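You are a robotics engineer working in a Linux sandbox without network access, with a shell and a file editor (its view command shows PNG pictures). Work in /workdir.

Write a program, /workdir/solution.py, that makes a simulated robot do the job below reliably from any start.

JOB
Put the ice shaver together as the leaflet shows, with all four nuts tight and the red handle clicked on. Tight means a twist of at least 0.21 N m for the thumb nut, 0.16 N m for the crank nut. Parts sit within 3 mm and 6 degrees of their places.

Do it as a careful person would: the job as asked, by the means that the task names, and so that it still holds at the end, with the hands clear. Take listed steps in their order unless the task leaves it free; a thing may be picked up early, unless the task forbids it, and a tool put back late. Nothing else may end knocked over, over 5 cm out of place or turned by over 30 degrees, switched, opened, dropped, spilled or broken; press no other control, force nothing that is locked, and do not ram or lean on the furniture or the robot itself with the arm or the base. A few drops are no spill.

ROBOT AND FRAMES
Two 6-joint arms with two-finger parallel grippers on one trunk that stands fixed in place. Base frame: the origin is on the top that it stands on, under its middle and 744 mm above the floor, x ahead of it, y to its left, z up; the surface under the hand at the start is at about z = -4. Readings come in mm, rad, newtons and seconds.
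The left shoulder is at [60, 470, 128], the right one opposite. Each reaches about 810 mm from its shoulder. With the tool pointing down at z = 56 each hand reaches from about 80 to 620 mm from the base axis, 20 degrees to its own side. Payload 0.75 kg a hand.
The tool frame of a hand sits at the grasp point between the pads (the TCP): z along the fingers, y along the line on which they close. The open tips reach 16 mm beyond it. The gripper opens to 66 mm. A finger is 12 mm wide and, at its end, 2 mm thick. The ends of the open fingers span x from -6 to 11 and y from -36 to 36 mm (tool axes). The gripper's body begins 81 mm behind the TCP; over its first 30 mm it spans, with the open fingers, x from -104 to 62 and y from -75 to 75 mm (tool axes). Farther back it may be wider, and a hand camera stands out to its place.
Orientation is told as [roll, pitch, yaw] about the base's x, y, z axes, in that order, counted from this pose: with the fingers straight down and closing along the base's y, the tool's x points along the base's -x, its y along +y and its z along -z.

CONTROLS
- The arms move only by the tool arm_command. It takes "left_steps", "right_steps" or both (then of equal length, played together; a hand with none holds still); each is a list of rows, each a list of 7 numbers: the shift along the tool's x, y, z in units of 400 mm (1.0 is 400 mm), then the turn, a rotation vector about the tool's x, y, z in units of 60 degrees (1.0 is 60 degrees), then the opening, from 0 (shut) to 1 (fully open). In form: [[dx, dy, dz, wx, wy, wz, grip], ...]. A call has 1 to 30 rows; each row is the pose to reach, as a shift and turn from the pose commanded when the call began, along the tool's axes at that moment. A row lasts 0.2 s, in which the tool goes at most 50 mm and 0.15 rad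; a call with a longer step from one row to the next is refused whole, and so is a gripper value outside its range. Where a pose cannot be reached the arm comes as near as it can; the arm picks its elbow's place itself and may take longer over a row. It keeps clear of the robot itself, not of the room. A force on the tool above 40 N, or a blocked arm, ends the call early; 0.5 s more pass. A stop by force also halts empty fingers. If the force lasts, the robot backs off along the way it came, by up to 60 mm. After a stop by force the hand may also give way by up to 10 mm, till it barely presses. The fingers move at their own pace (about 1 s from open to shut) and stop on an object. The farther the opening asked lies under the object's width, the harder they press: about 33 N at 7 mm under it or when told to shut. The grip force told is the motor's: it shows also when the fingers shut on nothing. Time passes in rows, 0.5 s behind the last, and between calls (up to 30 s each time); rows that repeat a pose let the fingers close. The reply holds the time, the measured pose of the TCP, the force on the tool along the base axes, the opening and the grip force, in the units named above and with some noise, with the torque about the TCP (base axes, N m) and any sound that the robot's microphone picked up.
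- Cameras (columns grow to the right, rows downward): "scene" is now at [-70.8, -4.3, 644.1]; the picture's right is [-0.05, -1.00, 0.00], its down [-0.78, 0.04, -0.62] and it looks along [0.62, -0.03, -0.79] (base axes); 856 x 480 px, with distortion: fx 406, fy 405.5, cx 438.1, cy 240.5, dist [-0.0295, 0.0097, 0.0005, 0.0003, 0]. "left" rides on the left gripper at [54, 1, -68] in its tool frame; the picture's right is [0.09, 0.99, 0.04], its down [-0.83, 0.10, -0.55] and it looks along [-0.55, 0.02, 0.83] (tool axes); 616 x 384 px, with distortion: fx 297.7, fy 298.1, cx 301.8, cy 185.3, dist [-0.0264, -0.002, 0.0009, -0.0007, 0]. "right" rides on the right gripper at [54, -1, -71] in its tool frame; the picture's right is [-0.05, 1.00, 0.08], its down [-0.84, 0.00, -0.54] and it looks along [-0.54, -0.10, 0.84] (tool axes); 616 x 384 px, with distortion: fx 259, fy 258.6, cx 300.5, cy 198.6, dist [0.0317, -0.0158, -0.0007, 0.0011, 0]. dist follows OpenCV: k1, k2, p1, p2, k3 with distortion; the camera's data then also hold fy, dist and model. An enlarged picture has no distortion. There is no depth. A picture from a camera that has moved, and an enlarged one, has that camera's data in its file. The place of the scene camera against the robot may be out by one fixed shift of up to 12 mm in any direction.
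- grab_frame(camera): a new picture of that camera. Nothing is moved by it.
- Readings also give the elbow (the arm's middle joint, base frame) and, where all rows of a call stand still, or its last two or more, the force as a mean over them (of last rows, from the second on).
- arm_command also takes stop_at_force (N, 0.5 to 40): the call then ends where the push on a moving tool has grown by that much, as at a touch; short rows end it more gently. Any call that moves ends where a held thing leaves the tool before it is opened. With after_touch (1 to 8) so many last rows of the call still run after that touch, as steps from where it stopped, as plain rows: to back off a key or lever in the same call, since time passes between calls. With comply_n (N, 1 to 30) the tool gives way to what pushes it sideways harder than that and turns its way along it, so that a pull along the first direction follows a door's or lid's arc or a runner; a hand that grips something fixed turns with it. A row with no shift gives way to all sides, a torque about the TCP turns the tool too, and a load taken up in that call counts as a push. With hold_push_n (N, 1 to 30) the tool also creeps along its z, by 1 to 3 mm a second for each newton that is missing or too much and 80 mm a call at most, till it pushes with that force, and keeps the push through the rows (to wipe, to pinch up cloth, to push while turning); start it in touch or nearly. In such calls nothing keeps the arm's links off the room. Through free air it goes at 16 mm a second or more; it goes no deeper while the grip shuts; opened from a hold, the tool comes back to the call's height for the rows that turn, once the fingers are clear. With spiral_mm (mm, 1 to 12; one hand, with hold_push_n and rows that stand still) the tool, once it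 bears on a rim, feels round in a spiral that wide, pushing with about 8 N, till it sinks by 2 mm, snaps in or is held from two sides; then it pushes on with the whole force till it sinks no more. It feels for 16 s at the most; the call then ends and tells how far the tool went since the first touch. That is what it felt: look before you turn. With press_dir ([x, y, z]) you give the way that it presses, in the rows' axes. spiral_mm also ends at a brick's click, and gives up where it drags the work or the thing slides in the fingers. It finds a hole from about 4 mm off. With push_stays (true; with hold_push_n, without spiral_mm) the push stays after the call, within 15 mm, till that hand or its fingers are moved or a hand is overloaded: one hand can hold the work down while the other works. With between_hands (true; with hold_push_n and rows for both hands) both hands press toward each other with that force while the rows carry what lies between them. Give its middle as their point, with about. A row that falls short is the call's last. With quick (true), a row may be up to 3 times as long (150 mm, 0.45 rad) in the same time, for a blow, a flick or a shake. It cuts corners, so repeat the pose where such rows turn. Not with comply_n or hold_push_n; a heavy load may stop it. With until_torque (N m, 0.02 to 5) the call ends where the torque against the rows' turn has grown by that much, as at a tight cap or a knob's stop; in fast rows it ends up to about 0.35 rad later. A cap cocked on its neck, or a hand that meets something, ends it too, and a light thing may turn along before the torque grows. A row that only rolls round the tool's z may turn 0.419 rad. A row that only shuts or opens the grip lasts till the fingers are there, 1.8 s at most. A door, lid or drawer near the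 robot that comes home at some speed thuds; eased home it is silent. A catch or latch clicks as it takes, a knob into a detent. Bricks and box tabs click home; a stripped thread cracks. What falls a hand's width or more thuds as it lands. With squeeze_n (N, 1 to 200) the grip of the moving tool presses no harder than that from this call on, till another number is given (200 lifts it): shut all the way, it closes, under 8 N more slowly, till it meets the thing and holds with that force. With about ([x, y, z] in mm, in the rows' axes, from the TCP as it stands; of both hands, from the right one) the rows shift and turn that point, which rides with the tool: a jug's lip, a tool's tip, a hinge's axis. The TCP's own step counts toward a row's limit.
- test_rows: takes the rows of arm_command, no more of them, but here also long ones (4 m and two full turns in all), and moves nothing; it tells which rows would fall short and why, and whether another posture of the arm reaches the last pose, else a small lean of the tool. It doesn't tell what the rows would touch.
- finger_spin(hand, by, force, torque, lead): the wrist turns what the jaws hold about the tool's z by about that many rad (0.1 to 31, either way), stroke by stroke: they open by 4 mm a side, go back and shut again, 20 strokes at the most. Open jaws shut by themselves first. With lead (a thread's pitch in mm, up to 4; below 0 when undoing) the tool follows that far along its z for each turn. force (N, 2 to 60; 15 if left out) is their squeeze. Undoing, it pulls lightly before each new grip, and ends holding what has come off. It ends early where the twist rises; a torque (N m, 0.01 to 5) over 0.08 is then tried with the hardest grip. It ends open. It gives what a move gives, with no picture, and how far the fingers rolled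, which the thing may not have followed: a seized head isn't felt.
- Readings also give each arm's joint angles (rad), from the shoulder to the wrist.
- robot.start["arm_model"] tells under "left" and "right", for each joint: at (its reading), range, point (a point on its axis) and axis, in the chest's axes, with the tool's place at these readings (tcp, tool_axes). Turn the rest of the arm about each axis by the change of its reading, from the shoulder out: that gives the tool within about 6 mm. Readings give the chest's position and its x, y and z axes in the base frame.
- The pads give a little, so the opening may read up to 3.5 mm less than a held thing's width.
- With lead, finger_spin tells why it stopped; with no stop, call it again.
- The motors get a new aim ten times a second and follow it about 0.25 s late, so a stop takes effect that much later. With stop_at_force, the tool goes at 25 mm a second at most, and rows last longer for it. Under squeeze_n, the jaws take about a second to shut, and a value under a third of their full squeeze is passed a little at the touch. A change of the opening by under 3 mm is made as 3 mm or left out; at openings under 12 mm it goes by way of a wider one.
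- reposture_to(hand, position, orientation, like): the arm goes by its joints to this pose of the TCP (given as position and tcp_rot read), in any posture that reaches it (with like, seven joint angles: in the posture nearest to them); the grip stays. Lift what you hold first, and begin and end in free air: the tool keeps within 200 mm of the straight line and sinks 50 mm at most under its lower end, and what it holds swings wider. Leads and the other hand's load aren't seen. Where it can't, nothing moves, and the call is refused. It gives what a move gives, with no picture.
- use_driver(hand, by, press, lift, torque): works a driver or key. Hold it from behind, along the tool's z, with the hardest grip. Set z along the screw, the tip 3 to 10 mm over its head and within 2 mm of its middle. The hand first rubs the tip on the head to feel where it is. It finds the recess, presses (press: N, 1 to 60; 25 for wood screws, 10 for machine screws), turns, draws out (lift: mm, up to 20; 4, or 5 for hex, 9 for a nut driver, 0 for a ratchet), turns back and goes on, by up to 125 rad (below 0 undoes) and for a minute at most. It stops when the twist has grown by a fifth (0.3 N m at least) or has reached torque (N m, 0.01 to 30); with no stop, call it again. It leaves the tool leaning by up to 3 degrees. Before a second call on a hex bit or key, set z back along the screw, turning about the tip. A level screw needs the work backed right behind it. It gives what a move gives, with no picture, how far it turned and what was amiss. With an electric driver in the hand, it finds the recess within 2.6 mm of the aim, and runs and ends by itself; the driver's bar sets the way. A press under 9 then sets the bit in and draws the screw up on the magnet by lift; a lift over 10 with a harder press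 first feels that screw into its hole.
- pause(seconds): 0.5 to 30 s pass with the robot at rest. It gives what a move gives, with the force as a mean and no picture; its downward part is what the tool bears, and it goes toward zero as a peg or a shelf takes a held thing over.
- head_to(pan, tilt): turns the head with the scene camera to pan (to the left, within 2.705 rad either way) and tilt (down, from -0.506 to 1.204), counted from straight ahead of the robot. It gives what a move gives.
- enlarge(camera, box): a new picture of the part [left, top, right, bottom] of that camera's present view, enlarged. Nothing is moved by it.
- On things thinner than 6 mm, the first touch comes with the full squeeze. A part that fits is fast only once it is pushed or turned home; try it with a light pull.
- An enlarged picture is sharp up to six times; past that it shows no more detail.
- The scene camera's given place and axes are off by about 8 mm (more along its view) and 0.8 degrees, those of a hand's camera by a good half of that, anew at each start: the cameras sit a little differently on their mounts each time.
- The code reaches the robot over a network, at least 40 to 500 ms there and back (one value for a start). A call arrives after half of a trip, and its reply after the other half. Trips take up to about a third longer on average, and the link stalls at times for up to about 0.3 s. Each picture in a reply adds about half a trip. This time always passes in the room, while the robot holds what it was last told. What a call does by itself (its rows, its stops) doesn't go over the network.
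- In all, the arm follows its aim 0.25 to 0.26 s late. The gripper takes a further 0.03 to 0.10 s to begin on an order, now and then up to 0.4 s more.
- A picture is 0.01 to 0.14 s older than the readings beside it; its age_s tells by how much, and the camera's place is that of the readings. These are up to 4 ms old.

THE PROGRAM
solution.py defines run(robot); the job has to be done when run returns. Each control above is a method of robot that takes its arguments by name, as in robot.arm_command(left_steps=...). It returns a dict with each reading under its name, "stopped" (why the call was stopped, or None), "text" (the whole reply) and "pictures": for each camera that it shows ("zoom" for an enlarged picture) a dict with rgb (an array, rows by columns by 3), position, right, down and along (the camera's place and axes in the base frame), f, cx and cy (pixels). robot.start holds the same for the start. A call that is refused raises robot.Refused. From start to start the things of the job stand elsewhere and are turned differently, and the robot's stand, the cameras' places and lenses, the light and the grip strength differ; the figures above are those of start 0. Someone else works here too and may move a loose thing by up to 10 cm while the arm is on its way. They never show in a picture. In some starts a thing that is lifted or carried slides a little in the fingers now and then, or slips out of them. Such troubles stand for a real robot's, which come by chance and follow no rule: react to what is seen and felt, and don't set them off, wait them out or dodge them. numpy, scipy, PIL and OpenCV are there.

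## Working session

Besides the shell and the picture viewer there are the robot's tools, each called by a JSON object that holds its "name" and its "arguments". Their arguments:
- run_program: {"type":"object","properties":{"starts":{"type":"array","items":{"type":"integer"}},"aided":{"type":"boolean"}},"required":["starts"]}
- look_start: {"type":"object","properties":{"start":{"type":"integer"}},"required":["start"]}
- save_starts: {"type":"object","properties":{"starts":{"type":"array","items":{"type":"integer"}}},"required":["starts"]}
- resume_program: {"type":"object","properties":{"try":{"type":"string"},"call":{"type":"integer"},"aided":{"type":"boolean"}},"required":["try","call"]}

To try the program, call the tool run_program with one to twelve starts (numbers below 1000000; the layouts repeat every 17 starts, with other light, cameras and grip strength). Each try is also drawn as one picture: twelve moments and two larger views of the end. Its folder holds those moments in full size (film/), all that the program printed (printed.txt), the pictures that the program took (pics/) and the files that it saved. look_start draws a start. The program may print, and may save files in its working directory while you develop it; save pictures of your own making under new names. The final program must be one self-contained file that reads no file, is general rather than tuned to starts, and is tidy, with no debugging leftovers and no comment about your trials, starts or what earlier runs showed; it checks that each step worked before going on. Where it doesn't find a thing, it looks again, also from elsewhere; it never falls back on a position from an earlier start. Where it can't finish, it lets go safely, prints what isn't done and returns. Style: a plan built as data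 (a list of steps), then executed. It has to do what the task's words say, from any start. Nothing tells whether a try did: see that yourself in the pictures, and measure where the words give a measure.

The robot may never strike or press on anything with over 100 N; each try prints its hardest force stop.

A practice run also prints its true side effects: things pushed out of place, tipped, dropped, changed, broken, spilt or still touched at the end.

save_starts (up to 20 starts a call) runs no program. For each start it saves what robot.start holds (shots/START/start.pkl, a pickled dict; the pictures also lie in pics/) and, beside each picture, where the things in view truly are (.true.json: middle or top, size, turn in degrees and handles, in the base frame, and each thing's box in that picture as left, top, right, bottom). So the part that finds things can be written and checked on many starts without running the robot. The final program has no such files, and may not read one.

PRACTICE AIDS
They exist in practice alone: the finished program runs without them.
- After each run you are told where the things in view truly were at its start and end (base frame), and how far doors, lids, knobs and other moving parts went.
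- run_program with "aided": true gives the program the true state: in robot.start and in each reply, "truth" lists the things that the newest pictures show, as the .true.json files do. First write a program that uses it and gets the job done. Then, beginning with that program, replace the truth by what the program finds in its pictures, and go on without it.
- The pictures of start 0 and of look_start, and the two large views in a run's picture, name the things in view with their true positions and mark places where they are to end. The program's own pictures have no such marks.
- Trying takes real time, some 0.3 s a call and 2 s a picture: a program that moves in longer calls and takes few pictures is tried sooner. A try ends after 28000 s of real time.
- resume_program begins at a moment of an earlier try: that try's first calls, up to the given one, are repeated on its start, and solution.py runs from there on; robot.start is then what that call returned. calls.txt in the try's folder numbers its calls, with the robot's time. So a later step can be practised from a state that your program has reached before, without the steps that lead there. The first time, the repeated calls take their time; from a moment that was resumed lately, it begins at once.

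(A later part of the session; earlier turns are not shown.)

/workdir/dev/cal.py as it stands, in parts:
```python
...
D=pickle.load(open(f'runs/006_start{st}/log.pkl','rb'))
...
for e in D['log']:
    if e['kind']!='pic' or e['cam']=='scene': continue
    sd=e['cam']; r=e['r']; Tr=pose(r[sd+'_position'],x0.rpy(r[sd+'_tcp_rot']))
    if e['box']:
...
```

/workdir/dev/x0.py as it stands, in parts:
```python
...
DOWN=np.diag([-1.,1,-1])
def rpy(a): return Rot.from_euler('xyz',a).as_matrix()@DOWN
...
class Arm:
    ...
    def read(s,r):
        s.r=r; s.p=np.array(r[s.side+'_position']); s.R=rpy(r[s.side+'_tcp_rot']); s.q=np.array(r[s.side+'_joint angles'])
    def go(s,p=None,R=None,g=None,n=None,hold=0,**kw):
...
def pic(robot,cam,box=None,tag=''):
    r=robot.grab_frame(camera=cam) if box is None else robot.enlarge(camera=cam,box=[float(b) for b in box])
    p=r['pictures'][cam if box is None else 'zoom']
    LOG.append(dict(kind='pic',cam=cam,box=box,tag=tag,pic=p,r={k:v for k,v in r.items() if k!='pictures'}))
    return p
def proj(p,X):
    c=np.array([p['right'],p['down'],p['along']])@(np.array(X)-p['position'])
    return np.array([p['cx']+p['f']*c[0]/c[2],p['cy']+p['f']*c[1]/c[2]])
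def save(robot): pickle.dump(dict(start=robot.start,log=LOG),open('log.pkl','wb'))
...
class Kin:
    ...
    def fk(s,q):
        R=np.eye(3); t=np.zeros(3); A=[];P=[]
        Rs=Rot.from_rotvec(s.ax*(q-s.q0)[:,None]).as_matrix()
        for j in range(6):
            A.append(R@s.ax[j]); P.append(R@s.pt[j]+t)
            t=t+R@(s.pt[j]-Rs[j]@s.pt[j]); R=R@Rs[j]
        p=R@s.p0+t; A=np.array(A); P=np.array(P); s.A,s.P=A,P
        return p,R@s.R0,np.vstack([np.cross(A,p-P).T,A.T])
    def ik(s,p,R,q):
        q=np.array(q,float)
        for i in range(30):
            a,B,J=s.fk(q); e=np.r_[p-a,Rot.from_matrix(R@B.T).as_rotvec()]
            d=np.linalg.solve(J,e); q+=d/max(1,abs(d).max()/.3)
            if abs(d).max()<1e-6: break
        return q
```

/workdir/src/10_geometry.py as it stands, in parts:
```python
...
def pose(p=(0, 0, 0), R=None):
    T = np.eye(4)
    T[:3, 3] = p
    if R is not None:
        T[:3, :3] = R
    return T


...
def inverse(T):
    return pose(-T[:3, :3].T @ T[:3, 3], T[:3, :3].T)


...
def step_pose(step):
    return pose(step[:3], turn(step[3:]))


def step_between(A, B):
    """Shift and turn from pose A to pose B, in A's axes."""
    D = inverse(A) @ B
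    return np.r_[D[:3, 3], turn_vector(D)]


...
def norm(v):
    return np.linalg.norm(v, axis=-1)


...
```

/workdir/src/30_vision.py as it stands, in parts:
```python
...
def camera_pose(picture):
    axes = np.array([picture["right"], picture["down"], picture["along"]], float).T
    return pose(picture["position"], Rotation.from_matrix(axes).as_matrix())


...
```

View /workdir/dev/a.png

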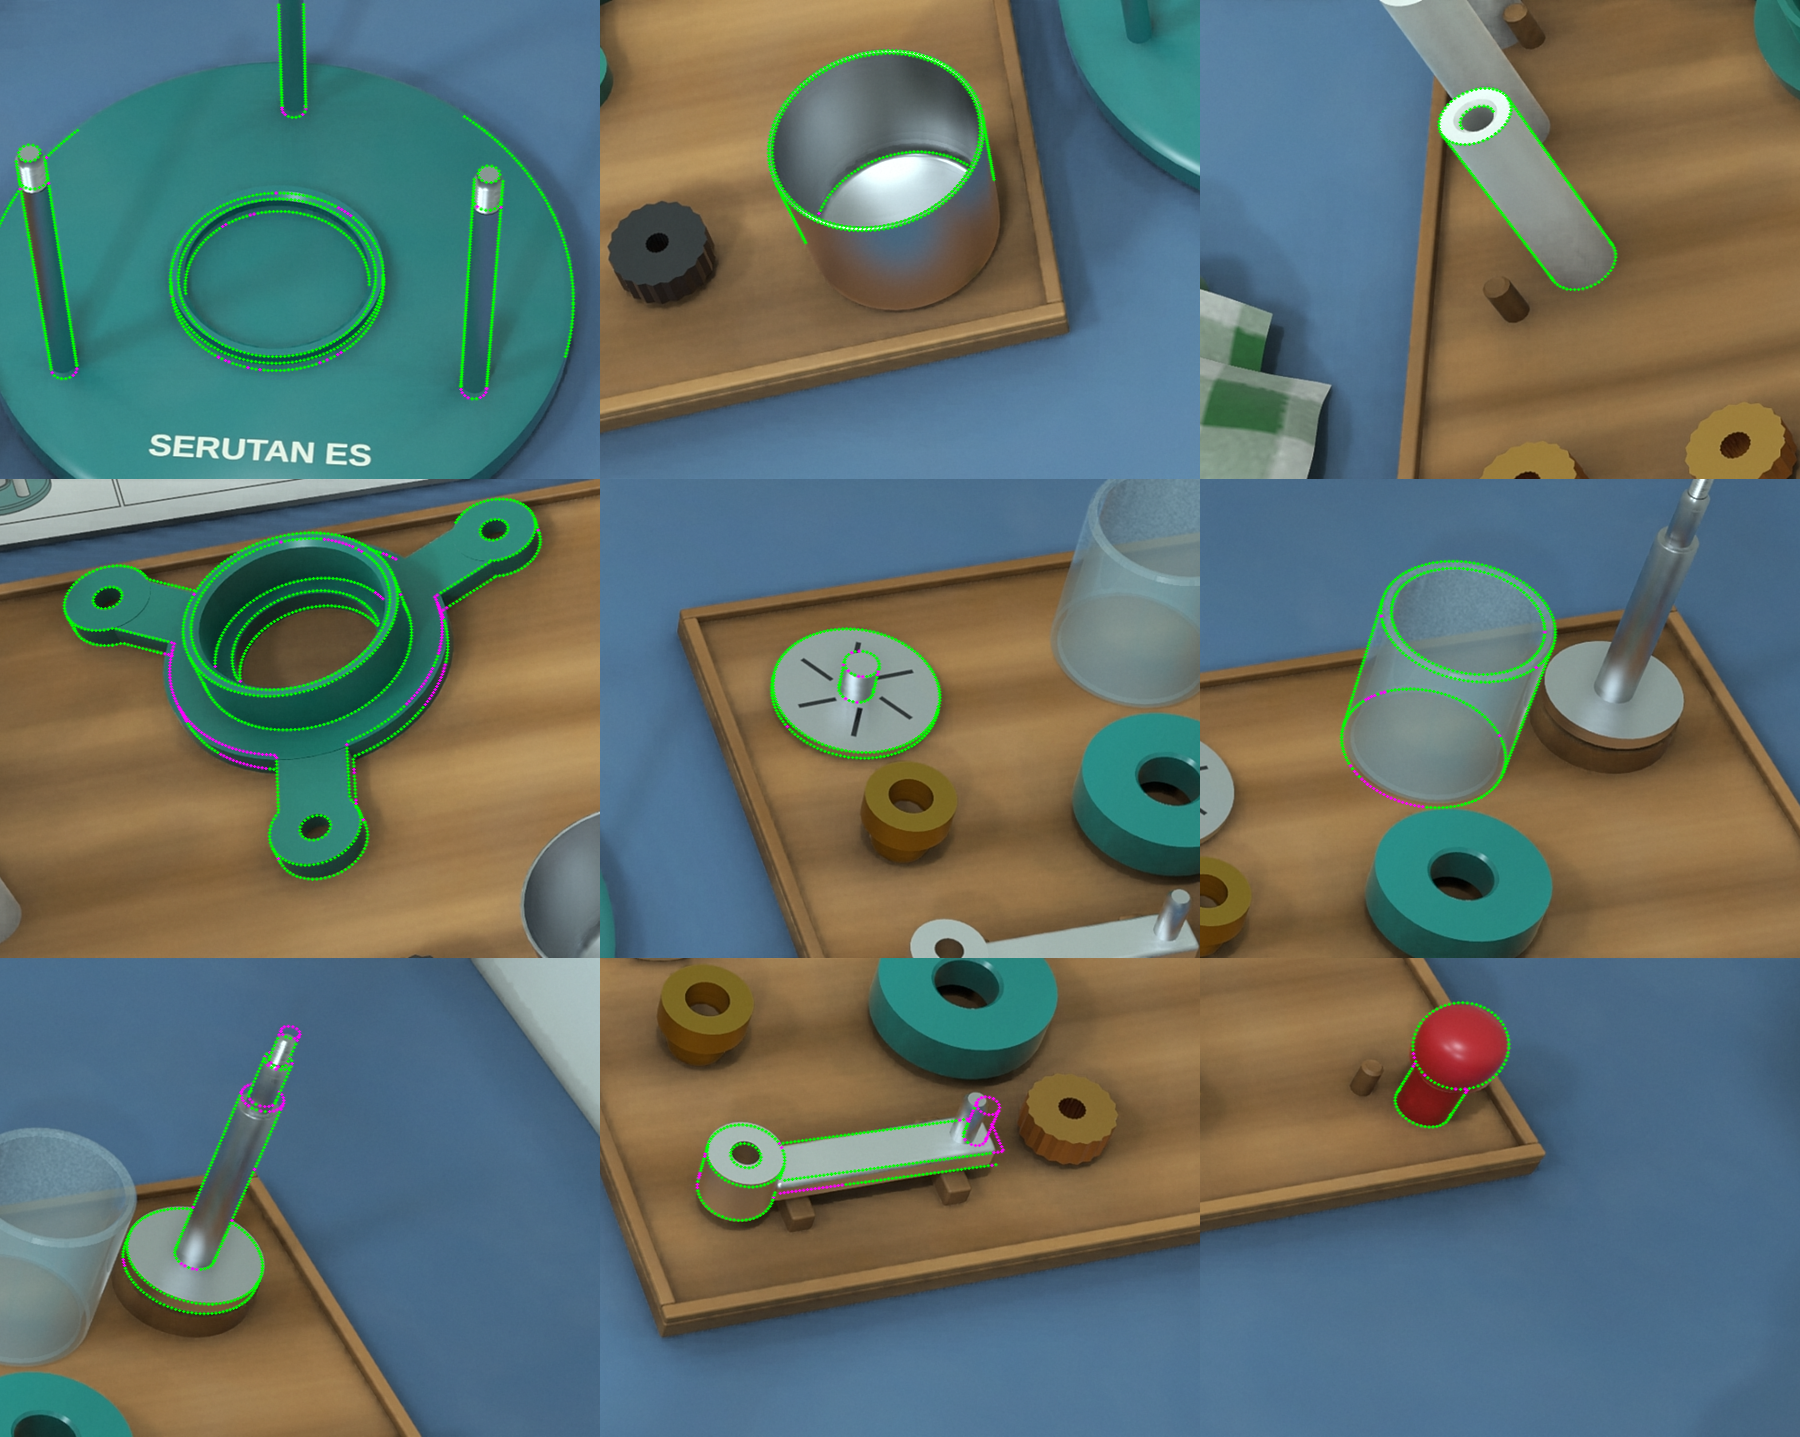

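```bash
cd /workdir && python3 - <<'E'
s=open('dev/cal.py').read()
s=s.replace("""    if e['kind']!='pic' or e['cam']=='scene': continue
    sd=e['cam']; r=e['r']; Tr=pose(r[sd+'_position'],x0.rpy(r[sd+'_tcp_rot']))""","""    if e['kind']=='move': r=e['r']
    if e['kind']!='pic' or e['cam']=='scene': continue
    sd=e['cam']; S=D['start']; Tr=camera_pose(e['pic'])@inverse(camera_pose(S['pictures'][sd]))@pose(S[sd+'_position'],x0.rpy(S[sd+'_tcp_rot']))""")
open('dev/cal.py','w').write(s)
E
python3 dev/cal.py 16
```

```text
tray z 4.8224
[  3.91   8.34 -18.29  -0.49   0.29   0.3 ]
base ('ring', 34, 14) n 483 m 0.83 d [-0.05  0.62] res 0.25
base ('ring', 34, 18) n 1031 m 0.67 d [-0.02  0.64] res 0.44
base ('ring', 31, 18) n 931 m 0.72 d [-0.08 -0.18] res 0.47
base ('ring', 29.5, 14) n 553 m 0.80 d [-0.    0.55] res 0.24
base ('ring', 3.9, 14) n 292 m 0.65 d [0.05 0.93] res 0.35
base ('ring', 3.9, 105) n 204 m 0.59 d [-0.   -0.62] res 0.44
base ('ring', 3, 117) n 312 m 0.71 d [-0.06 -0.2 ] res 0.35
base ('wall', 34, 14, 34, 18) n 31 m 0.65 d [-0.18  0.25] res 0.33
base ('wall', 3.9, 14, 3.9, 115) n 2866 m 0.81 d [-0.09  0.02] res 0.35
base ('dome', 92, 11, 3, -0.1, 1.5) n 2190 m 0.81 d [ 0.36 -0.38] res 0.26
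cup ('ring', 30.2, 52) n 1032 m 0.86 d [ 0.02 -0.06] res 0.14
cup ('ring', 29.4, 52) n 1013 m 0.93 d [0.1  0.03] res 0.18
cup ('wall', 28.2, 2, 30.2, 52) n 574 m 0.76 d [0.01 0.12] res 0.32
cup ('dome', 26.2, 2, 2, -1.5, 0) n 515 m 0.63 d [-0.27 -0.42] res 0.42
pusher ('ring', 24.2, 5) n 438 m 0.70 d [0.03 0.23] res 0.18
pusher ('ring', 24.2, 10.7) n 655 m 0.94 d [ 0.08 -0.01] res 0.14
pusher ('ring', 7, 10.7) n 104 m 0.66 d [ 0.01 -0.04] res 0.19
pusher ('ring', 7, 82) n 130 m 0.47 d [-0.33 -0.51] res 0.55
pusher ('ring', 4.3, 82) n 69 m 0.54 d [ 0.12 -0.49] res 0.51
pusher ('ring', 4.3, 100) n 77 m 0.38 d [-0.22 -0.08] res 0.45
pusher ('ring', 2.9, 100) n 50 m 0.41 d [0.22 0.37] res 0.71
pusher ('ring', 2.9, 111) n 62 m 0.36 d [-0.75 -0.59] res 0.40
pusher ('wall', 24.2, 5, 24.2, 10.7) n 49 m 0.69 d [-0.04  0.07] res 0.21
pusher ('wall', 7, 10.7, 7, 82) n 505 m 0.78 d [ 0. -0.] res 0.21
pusher ('wall', 4.3, 82, 4.3, 100) n 115 m 0.78 d [0.06 0.05] res 0.27
pusher ('wall', 2.9, 100, 2.9, 111) n 47 m 0.71 d [0.03 0.04] res 0.33
head ('ring', 29, 6.7) n 885 m 0.81 d [-0.07 -0.02] res 0.17
head ('ring', 29, 22) n 1567 m 0.96 d [ 0.01 -0.1 ] res 0.13
head ('ring', 24.5, 1) n 308 m 0.77 d [0.37 0.8 ] res 0.40
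head ('wall', 29, 6.7, 29, 22) n 271 m 0.78 d [-0.16 -0.04] res 0.45
head ('ring', 11.5, 22) n 620 m 0.80 d [0.12 0.1 ] res 0.28
crank ('ring', 12, 0) n 303 m 0.65 d [-0.01  0.59] res 0.19
crank ('ring', 12, 20) n 685 m 0.71 d [0.04 0.78] res 0.21
crank ('ring', 4.5, 20) n 258 m 0.70 d [-0.06  0.77] res 0.20
crank ('wall', 12, 0, 12, 20) n 317 m 0.53 d [ 0.02 -0.01] res 0.52
crank ('line', 11.0, -7.0, 4.0, 82.0, -7.0, 4.0) n 579 m 0.67 d [ 0.52 -1.23] res 0.70
crank ('line', 11.0, -7.0, 12.0, 82.0, -7.0, 12.0) n 623 m 0.71 d [-0.45  0.47] res 0.78
crank ('line', 11.0, 7.0, 12.0, 82.0, 7.0, 12.0) n 619 m 0.85 d [ 0.54 -0.86] res 0.52
crank ('ring', 3.5, 12) n 139 m 0.59 d [-0.2  -0.12] res 0.50
crank ('ring', 3.5, 28) n 218 m 0.32 d [0.14 0.44] res 0.74
crank ('wall', 3.5, 12, 3.5, 28) n 273 m 0.68 d [-0.3   0.18] res 0.57
crank ('line', 82.0, -7.0, 12.0, 82.0, 7.0, 12.0) n 117 m 0.71 d [-0.23 -1.08] res 0.20
crank ('line', 82.0, -7.0, 4.0, 82.0, 7.0, 4.0) n 54 m 0.60 d [-0.31 -0.59] res 0.36
crank ('line', 11.0, 7.0, 4.0, 82.0, 7.0, 4.0) n 48 m 0.88 d [0.45 0.55] res 0.41
handle ('ring', 8.8, 0) n 149 m 0.85 d [-0.02  0.35] res 0.20
handle ('wall', 8.8, 0, 8.8, 22) n 162 m 0.66 d [-0.03 -0.01] res 0.18
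handle ('dome', 0, 32, 14, -0.8, 1.5) n 385 m 0.64 d [-0.18 -0.07] res 0.58
chamber ('ring', 28.5, 1) n 906 m 0.63 d [-0.32  0.04] res 0.73
chamber ('ring', 29, 62) n 666 m 0.74 d [ 0.06 -0.47] res 0.36
chamber ('ring', 25.3, 62) n 590 m 0.71 d [-0.09 -0.44] res 0.39
chamber ('wall', 29, 2, 29, 62) n 515 m 0.87 d [ 0.04 -0.04] res 0.17
disc ('ring', 29, 0) n 723 m 0.67 d [-0.14 -0.02] res 0.36
disc ('ring', 29, 3) n 1450 m 0.97 d [0.09 0.05] res 0.17
disc ('ring', 6, 3) n 201 m 0.70 d [-0.02  0.08] res 0.26
disc ('ring', 6, 15.5) n 345 m 0.66 d [-0.1  -0.35] res 0.16
disc ('wall', 29, 0, 29, 3) n 45 m 0.81 d [-0.   0.2] res 0.17
disc ('wall', 6, 3, 6, 15.5) n 204 m 0.68 d [-0.05 -0.11] res 0.29
bush ('ring', 15, 13) n 498 m 0.75 d [-0.05 -0.15] res 0.13
bush ('ring', 15, 23) n 921 m 0.85 d [-0.03 -0.06] res 0.15
bush ('ring', 9.7, 0) n 280 m 0.62 d [-0.28 -0.28] res 0.36
bush ('ring', 7.3, 23) n 452 m 0.96 d [-0.04 -0.02] res 0.13
bush ('wall', 15, 13, 15, 23) n 175 m 0.73 d [-0.11  0.04] res 0.24
bush ('wall', 9.7, 0, 9.7, 13) n 32 m 0.57 d [-0.02  0.36] res 0.40
```

View /workdir/dev/a.png

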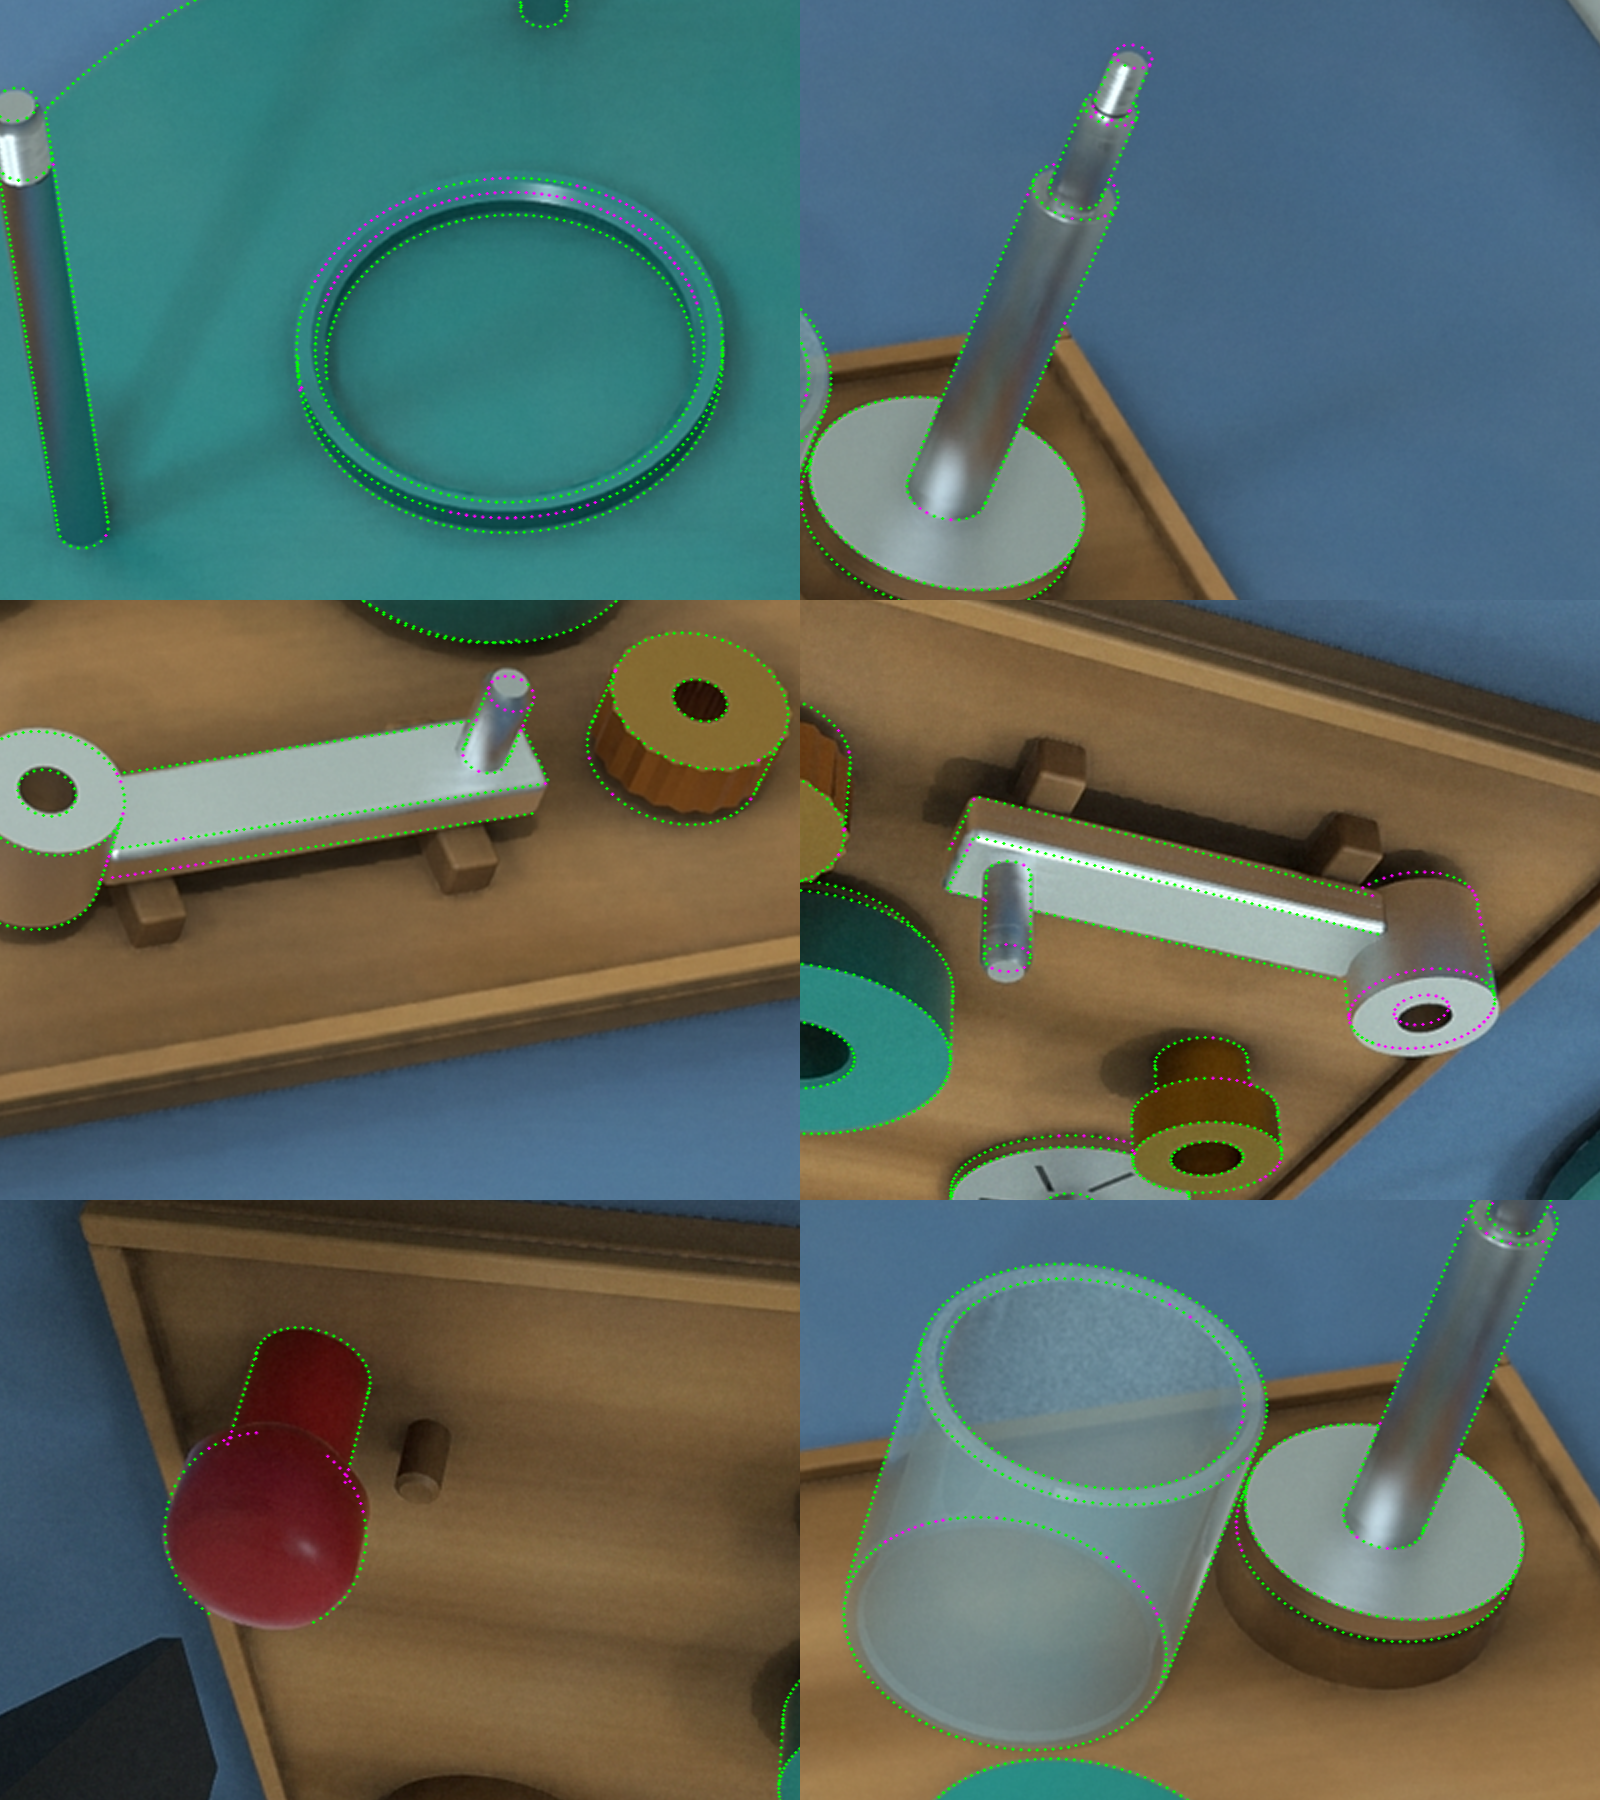

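```bash
cd /workdir && python3 dev/cal.py 16 v; python3 dev/cal.py 3 v | cut -c1-95 | awk 'NR%3==0';  python3 dev/cal.py 5 v | cut -c1-95 | awk 'NR%3==0'
```

```text
tray z 4.8224
[  3.91   8.34 -18.29  -0.49   0.29   0.3 ]
right [ 330.13 -330.42  205.31] q 0.70 [-2.94  0.27  1.47] [ 0.85  2.98 -2.79] [0.38 0.34 0.3  0.09 0.12 0.03]
right [ 331.67 -330.31  124.56] q 0.71 [-2.38 -0.39  1.82] [ 1.05  3.09 -3.14] [0.17 0.15 0.2  0.06 0.09 0.03]
right [ 330.33 -328.45  152.27] q 0.69 [0.64 0.12 2.21] [ 0.81  2.83 -2.89] [0.21 0.23 0.23 0.09 0.09 0.04]
right [ 331.51 -328.83  154.38] q 0.72 [-2.01 -2.83  4.85] [-0.25  3.73 -3.06] [0.14 0.24 0.3  0.1  0.05 0.03]
right [ 401.21 -331.01  200.51] q 0.71 [-3.32  1.28 -1.3 ] [ 1.6   2.84 -2.65] [0.25 0.28 0.15 0.07 0.08 0.04]
right [ 330.   -331.03  153.49] q 0.70 [-2.37 -0.2  -2.37] [ 1.61  3.15 -2.88] [0.18 0.14 0.12 0.04 0.07 0.03]
right [386.17 -78.4  170.36] q 0.72 [ 0.38 -7.14  2.95] [ 0.37  3.53 -2.14] [0.19 0.41 0.25 0.12 0.06 0.04]
right [386.39 -78.73 169.74] q 0.71 [ 0.83 -9.56  3.3 ] [-0.15  3.61 -2.08] [0.13 0.21 0.24 0.06 0.04 0.03]
right [385.49 -77.65 170.39] q 0.69 [ 2.55 -4.13  2.6 ] [-0.1   2.98 -2.64] [0.24 0.18 0.24 0.05 0.1  0.03]
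right [384.21 -76.32 166.07] q 0.68 [ 0.75 -7.15  0.49] [ 0.86  4.09 -2.23] [0.18 0.24 0.22 0.08 0.06 0.04]
right [382.13 -77.85 259.96] q 0.71 [ 0.73 -7.39  1.55] [ 0.49  3.96 -1.8 ] [0.3  0.24 0.28 0.05 0.07 0.03]
right [ 286.41 -179.11  172.48] q 0.64 [ 0.12 -6.9  -1.15] [ 0.93  3.98 -2.39] [0.24 0.25 0.21 0.06 0.06 0.03]
right [202.21   1.28 103.74] q 0.80 [ 1.52 -6.15  7.2 ] [-0.71  3.13 -2.87] [0.24 0.27 0.28 0.08 0.06 0.08]
right [384.05 -77.79 171.74] q 0.73 [ 0.14 -7.04  2.8 ] [ 0.38  3.49 -2.1 ] [0.18 0.39 0.25 0.12 0.06 0.04]
right [ 216.31 -365.1   137.03] q 0.65 [-1.43 -2.07 -0.54] [ 1.49  3.85 -3.03] [0.19 0.27 0.22 0.07 0.06 0.04]
right [ 224.44 -409.6   134.15] q 0.62 [-1.46 -2.49 -0.9 ] [ 1.63  3.17 -3.7 ] [0.19 0.31 0.3  0.09 0.07 0.05]
left [348.56 232.04 204.3 ] q 0.77 [-0.64 -5.78 -1.99] [-0.17 -1.49  2.04] [0.24 0.31 0.17 0.09 0.08 0.03]
left [348.43 231.15 123.23] q 0.75 [-0.63 -5.02 -2.17] [-0.18 -1.45  2.07] [0.1  0.15 0.12 0.07 0.06 0.03]
left [347.65 230.8  149.76] q 0.80 [ 1.77 -3.02 -1.83] [-0.11 -1.13  1.98] [0.28 0.18 0.16 0.07 0.12 0.04]
left [348.87 230.69 151.96] q 0.68 [-3.3  -3.71 -2.06] [-0.48 -1.49  2.05] [0.09 0.16 0.14 0.06 0.03 0.02]
left [329.44 231.41 202.27] q 0.76 [-1.17 -6.73  0.17] [-0.66 -0.85  2.06] [0.21 0.2  0.12 0.05 0.07 0.03]
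left [343.46  12.72 206.47] q 0.66 [-1.85 -6.38 -1.54] [-0.8  -0.44  2.02] [0.32 0.36 0.55 0.11 0.08 0.06]
left [341.4   12.18 152.47] q 0.61 [-3.17 -3.73 -0.79] [-1.27 -0.23  1.74] [0.25 0.22 0.42 0.07 0.06 0.06]
left [217.81  48.95 107.43] q 0.69 [-1.21 -6.06 -3.74] [-0.36 -0.89  2.15] [0.16 0.15 0.28 0.08 0.08 0.03]
right [ 331.53 -330.67  203.11] q 0.63 [ 5.71 -2.91 -0.96] [ 0.17  4.26 -1.05] [0.41 0.39 0.23 
right [ 330.61 -329.27  152.55] q 0.58 [0.38 6.04 0.58] [ 0.79  3.94 -1.6 ] [0.12 0.23 0.22 0.0
right [383.01 -69.75 168.38] q 0.65 [ 10.51 -10.22  -1.46] [-0.85  4.23 -0.12] [0.25 0.35 0.3  
right [379.91 -67.22 166.19] q 0.63 [11.97 -8.85 -2.98] [-0.86  4.23 -0.84] [0.18 0.23 0.21 0.0
right [202.98   1.26 105.37] q 0.69 [ 14.19 -16.31  -0.86] [-2.39  4.06 -1.1 ] [0.25 0.19 0.31 
right [ 226.47 -380.96  162.03] q 0.61 [  7.44 -10.2   -0.61] [-0.52  5.06 -2.52] [0.24 0.3  0.
left [351.22 230.23 151.95] q 0.70 [ 1.25 -0.45 -4.9 ] [ 0.77 -1.53  3.91] [0.27 0.22 0.14 0.08
left [343.73  21.28 204.53] q 0.64 [ 0.23 -3.63 -5.12] [-0.71  0.29  3.86] [0.28 0.27 0.39 0.08
right [ 330.23 -330.66  204.35] q 0.73 [-1.12 -2.7   0.36] [ 1.18  1.69 -0.41] [0.22 0.22 0.16 
right [ 330.63 -330.22  152.05] q 0.67 [ 2.35 -1.41  0.39] [ 1.35  1.85 -0.61] [0.14 0.24 0.16 
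right [321.19 -98.02 172.8 ] q 0.75 [ 1.02 -6.7   0.87] [ 0.74  1.95 -0.18] [0.29 0.54 0.35 0.1
right [318.93 -96.91 167.01] q 0.71 [ 1.68 -7.17 -0.96] [ 0.66  1.85 -0.39] [0.21 0.27 0.33 0.1
right [204.77  -0.26 100.98] q 0.76 [ 0.71 -7.08  2.06] [ 0.07  2.09 -0.51] [0.22 0.22 0.2  0.0
right [ 223.88 -352.47  190.36] q 0.67 [-1.64 -4.39  1.22] [ 0.65  2.52 -0.64] [0.37 0.37 0.33 
left [349.62 230.94 151.25] q 0.81 [-0.91 -5.87  4.36] [ 3.99 -3.93 -5.24] [0.32 0.22 0.15 0.08
left [278.82  -5.74 204.5 ] q 0.64 [-6.09  0.55  1.28] [ 2.92 -5.69 -4.02] [0.31 0.37 0.53 0.1 
```

```bash
cd /workdir && cat > dev/an2.py <<'E'
exec(open('/workdir/dev/tools.py').read())
from scipy.optimize import least_squares
sys.path.insert(0,'dev'); import x0
for st in (16,3,5):
  am,out=pickle.load(open(f'dev/cal{st}.pkl','rb'))
  for side in ('right','left'):
    K=x0.Kin({'arm_model':am},side)
    data=[]
    for sd,tag,q,r,Tr,T,M,C in out:
        if sd==side and q>.5:
            qq=K.ik(Tr[:3,3],Tr[:3,:3],np.array(r[sd+'_joint angles'])[x0.J6]); p,R,J=K.fk(qq)
            coms=[(1,.5*(K.P[1]+K.P[2]),.8),(2,K.P[3],.74),(4,p-R[:,2]*110,.9)]
            tau=np.array([sum(m*np.cross(c-K.P[j],-UP)@K.A[j] for k,c,m in coms if k>=j) for j in range(6)])*9.81e-3
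            data.append((tag,qq,tau,T,Tr))
    def pred(x,qq,tau):
        p,R,J=K.fk(qq+x[:6]+x[12:18]*tau+x[18:24]*np.tanh(tau/.03)); return step_pose(x[24:30])@pose(p,R)@step_pose(x[6:12])
    for name,sg in (('off+mount',[.05]*6+[4]*3+[.008]*3+[1e-6]*18),('+flex',[.05]*6+[4]*3+[.008]*3+[.01,.01,.01,.03,.03,.03]+[1e-6]*12),('+lash',[.05]*6+[4]*3+[.008]*3+[.01,.01,.01,.03,.03,.03]+[1e-6]*3+[.02]*2+[1e-6]*7),('+base',[.05]*6+[4]*3+[.05]*3+[.01,.01,.01,.03,.03,.03]+[1e-6]*3+[.02]*2+[1e-6]+[5]*3+[.02]*3)):
        sg=np.array(sg); cal=[d for d in data if not d[0].startswith('j')]
        f=lambda y: np.concatenate([step_between(pred(y*sg,d[1],d[2]),d[3])/[.4,.4,.4,.002,.002,.002] for d in cal]+[y])
        x=least_squares(f,np.zeros(30),loss='soft_l1').x*sg
        res=np.array([step_between(pred(x,d[1],d[2]),d[3]) for d in cal])*[1,1,1,57,57,57]
        print(st,side,name,'rms',np.sqrt((res**2).mean(0)))
        if name in('+base',): print('   off',x[:6]*57,'mnt',x[6:12]*[1,1,1,57,57,57],'flex',x[13:17]*57,'lash',x[21:23]*57,'base',x[24:]*[1,1,1,57,57,57])
    if st==16 and side=='right':
        js=[d for d in data if d[0].startswith('j')]
        for j in (3,4,5,0):
            dd=[d for d in js if d[0]==f'j{j}']
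            print(j,'read',(np.array([d[1][j]-js[0][1][j] for d in dd])*1000).round(1)); print('   true-read',(np.array([(K.ik((d[3]@inverse(step_pose(x[6:12])))[:3,3],(d[3]@inverse(step_pose(x[6:12])))[:3,:3],d[1])-d[1])[j] for d in dd])*1000).round(1))
E
python3 dev/an2.py
```

```text
16 right off+mount rms [1.48 1.55 1.82 0.55 0.22 0.15]
16 right +flex rms [1.37 1.38 1.43 0.53 0.21 0.19]
16 right +lash rms [1.38 1.57 1.44 0.49 0.19 0.18]
16 right +base rms [0.63 0.61 0.73 0.15 0.22 0.15]
   off [-0.9  -1.51  0.43  1.72  2.57  0.98] mnt [ 1.17  2.45 -1.41 -0.42 -0.33  0.99] flex [ 0.01 -0.17  0.62 -0.15] lash [0.03 0.05] base [ 1.43 -2.92 -3.48 -0.58  1.45  0.36]
3 read [  0.   13.2  21.7  15.9   7.7  -5.1  -5.2 -18.1 -11.7  -3.9]
   true-read [44.  43.7 43.3 43.8 43.3 43.8 44.4 44.1 43.5 43.2]
4 read [12.8 23.  34.9 26.4 23.  11.8  2.9 -8.9 -0.3  5.5]
   true-read [57.  54.8 53.5 54.  52.7 56.9 60.3 59.4 60.1 58.8]
5 read [  0.   15.6  18.8  18.7  15.7   6.2  -6.2 -16.8 -16.5  -8.1]
   true-read [-7.5 -9.4 -8.9 -7.9 -7.9 -6.5 -7.3 -7.2 -8.3 -7.8]
0 read [  6.7  12.4  24.4  24.1  12.3   0.7  -5.9 -14.  -13.5  -7. ]
   true-read [-32.3 -31.3 -30.9 -30.9 -31.2 -31.7 -31.2 -32.4 -32.9 -32.1]
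16 left off+mount rms [0.8  0.92 1.15 0.21 0.19 0.14]
16 left +flex rms [0.83 0.89 0.52 0.2  0.17 0.12]
16 left +lash rms [0.79 0.64 0.53 0.25 0.18 0.09]
16 left +base rms [0.63 0.34 0.21 0.08 0.11 0.06]
   off [ 0.17  0.02  0.23 -0.01 -1.67  0.99] mnt [-1.81 -1.91 -0.13 -0.27 -0.08 -0.99] flex [ 0.01  0.07  0.01 -0.43] lash [0.06 0.14] base [-0.69 -0.56 -2.75  0.34 -0.43  0.25]
3 right off+mount rms [2.31 2.47 1.5  0.32 0.21 0.13]
3 right +flex rms [1.55 1.82 0.98 0.4  0.21 0.15]
3 right +lash rms [1.5  1.86 0.98 0.38 0.21 0.15]
3 right +base rms [0.51 0.33 0.49 0.12 0.16 0.12]
   off [-1.84 -0.26 -0.14  2.91  3.76 -0.14] mnt [-6.26 -4.88  3.37  0.48  0.06 -0.17] flex [ 0.   -0.1   0.32  0.05] lash [0.02 0.09] base [ 2.82 -3.62  0.56 -0.18  0.55  0.75]
3 left off+mount rms [0.48 0.5  0.57 0.31 0.23 0.07]
3 left +flex rms [0.52 0.48 0.59 0.29 0.16 0.06]
3 left +lash rms [0.38 0.4  0.57 0.31 0.19 0.05]
3 left +base rms [0.41 0.18 0.48 0.17 0.15 0.08]
   off [ 0.29  1.53 -0.91 -0.86 -0.69  2.23] mnt [-0.47 -0.4   1.01  0.36 -0.36 -2.23] flex [-0.08  0.24 -0.02 -0.33] lash [-0.01 -0.24] base [-0.19  0.55 -0.34  0.03 -0.65  0.07]
5 right off+mount rms [0.75 0.71 0.45 0.16 0.11 0.06]
5 right +flex rms [0.67 0.72 0.39 0.16 0.1  0.07]
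5 right +lash rms [0.66 0.72 0.39 0.16 0.1  0.06]
5 right +base rms [0.39 0.57 0.4  0.09 0.12 0.06]
   off [-0.81 -0.34  0.24  1.73  0.98 -0.24] mnt [ 2.17 -2.67 -1.64 -0.13 -0.17 -0.24] flex [ 0.01 -0.09 -0.32 -0.23] lash [0.04 0.06] base [ 0.74 -1.13 -1.57 -0.08  0.32  0.13]
5 left off+mount rms [1.21 1.44 1.05 0.26 0.21 0.08]
5 left +flex rms [1.16 1.37 0.59 0.21 0.17 0.07]
5 left +lash rms [0.97 1.2  0.59 0.22 0.21 0.13]
5 left +base rms [0.48 0.41 0.2  0.08 0.06 0.04]
   off [ 1.55  0.34  1.69 -4.99 -0.65 -1.17] mnt [ 6.13 -2.21 -8.34  0.2   0.11  1.22] flex [-0.04 -0.41  0.18 -0.21] lash [0.08 0.34] base [-0.77 -2.33 -8.08  0.7  -0.46  0.01]
```

```bash
cd /workdir && cat dev/x0.py > solution.py; cat >> solution.py <<'E'
def run(robot):
    L,R=Arm(robot,'left'),Arm(robot,'right')
    L.go([240,400,270],DOWN)
    S=robot.start['pictures']['scene']
    P=np.array([330,-150,230.]); v=P-S['position']; v/=np.linalg.norm(v)
    y=np.cross([0,0,1.],v); y/=np.linalg.norm(y); z=np.cross(-v,y)
    for Q in (np.c_[-v,y,z],np.c_[y,v,z]):
        R.go(P+z*70,Q); u=proj(S,P); pic(robot,'scene',[u[0]-170,u[1]-95,u[0]+170,u[1]+95],'grip')
    R.go([200,-150,150],rpy([0,0,1.6]))
    for g in (1,.6,.3,0,1):
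        R.go(g=g,hold=3); pic(robot,'right',tag='g'); pic(robot,'right',[120,90,500,327],tag='g')
    save(robot)
E
```

```text
(no output)
```

{"name": "run_program", "arguments": {"starts": [16]}}

```text
start 16: the program ran to its end; ended at 18 s after 21 calls; force stops 0; side effects: none; picture: runs/007_start16/film.png
truly, at the start (base frame, mm): shaver base middle [384.0, -79.0, 55.0], turned -104.0 degrees; steel ice cup middle [309.0, 69.0, 31.0], turned -121.0 degrees; shaver leg middle [470.0, 309.0, 45.0], turned -155.0 degrees; shaver leg middle [424.0, 298.0, 45.0], turned -117.0 degrees; shaver leg middle [368.0, 272.0, 45.0], turned -110.0 degrees; shaver deck middle [436.0, 174.0, 18.0], turned 93.0 degrees; grating disc middle [457.0, -280.0, 13.0], turned -127.0 degrees; ice chamber middle [461.0, -383.0, 36.0], turned -100.0 degrees; spiked pusher middle [461.0, -450.0, 64.0], turned 128.0 degrees; chamber head middle [385.0, -363.0, 16.0], turned -113.0 degrees; brass bush middle [392.0, -276.0, 16.0], turned -91.0 degrees; crank arm middle [327.0, -303.0, 26.0], turned -89.0 degrees; thumb nut middle [281.0, 274.0, 12.0], turned -50.0 degrees; thumb nut middle [284.0, 215.0, 12.0], turned 155.0 degrees; thumb nut middle [333.0, -381.0, 12.0], turned 33.0 degrees; crank nut middle [308.0, 140.0, 12.0], turned 139.0 degrees
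truly, at the end (base frame, mm): shaver base middle [384.0, -79.0, 55.0], turned -104.0 degrees; steel ice cup middle [309.0, 69.0, 31.0], turned -121.0 degrees; shaver leg middle [470.0, 309.0, 45.0], turned -155.0 degrees; shaver leg middle [424.0, 298.0, 45.0], turned -117.0 degrees; shaver leg middle [368.0, 272.0, 45.0], turned -110.0 degrees; shaver deck middle [436.0, 174.0, 18.0], turned 93.0 degrees; grating disc middle [457.0, -280.0, 13.0], turned -127.0 degrees; ice chamber middle [461.0, -383.0, 36.0], turned -100.0 degrees; spiked pusher middle [461.0, -450.0, 64.0], turned 128.0 degrees; chamber head middle [385.0, -363.0, 16.0], turned -113.0 degrees; brass bush middle [392.0, -276.0, 16.0], turned -91.0 degrees; crank arm middle [327.0, -303.0, 26.0], turned -89.0 degrees; thumb nut middle [281.0, 274.0, 12.0], turned -50.0 degrees; thumb nut middle [284.0, 215.0, 12.0], turned 155.0 degrees; thumb nut middle [333.0, -381.0, 12.0], turned 33.0 degrees; crank nut middle [308.0, 140.0, 12.0], turned 139.0 degrees
```

```bash
cd /workdir && cat > dev/t.py <<'E'
exec(open('/workdir/dev/tools.py').read())
D=pickle.load(open('runs/007_start16/log.pkl','rb'))
ims=[e['pic']['rgb'] for e in D['log'] if e['kind']=='pic']
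print([ (e['pic']['f']) for e in D['log'] if e['kind']=='pic'][:4],[(e['r']['right_grip_width'],e['r']['right_position']) for e in D['log'] if e['kind']=='move'])
g=lambda i:(255*(i/255.)**.55).astype(np.uint8)
save('a.png',[g(ims[0]),g(ims[1]),g(ims[2]),g(ims[7])],2)
E
python3 dev/t.py
```

```text
[1031.8, 1031.8, 321.1, 521.7] [(66.0, [311.8, -164.2, 262.0]), (66.0, [284.0, -136.4, 184.0]), (66.0, [283.5, -135.3, 181.8]), (66.0, [269.5, -138.0, 169.3]), (66.0, [269.3, -138.1, 169.6]), (40.0, [269.3, -137.6, 169.6]), (20.1, [268.8, -138.0, 169.8]), (0.0, [268.7, -137.9, 169.8]), (66.0, [268.4, -137.9, 169.7])]
```

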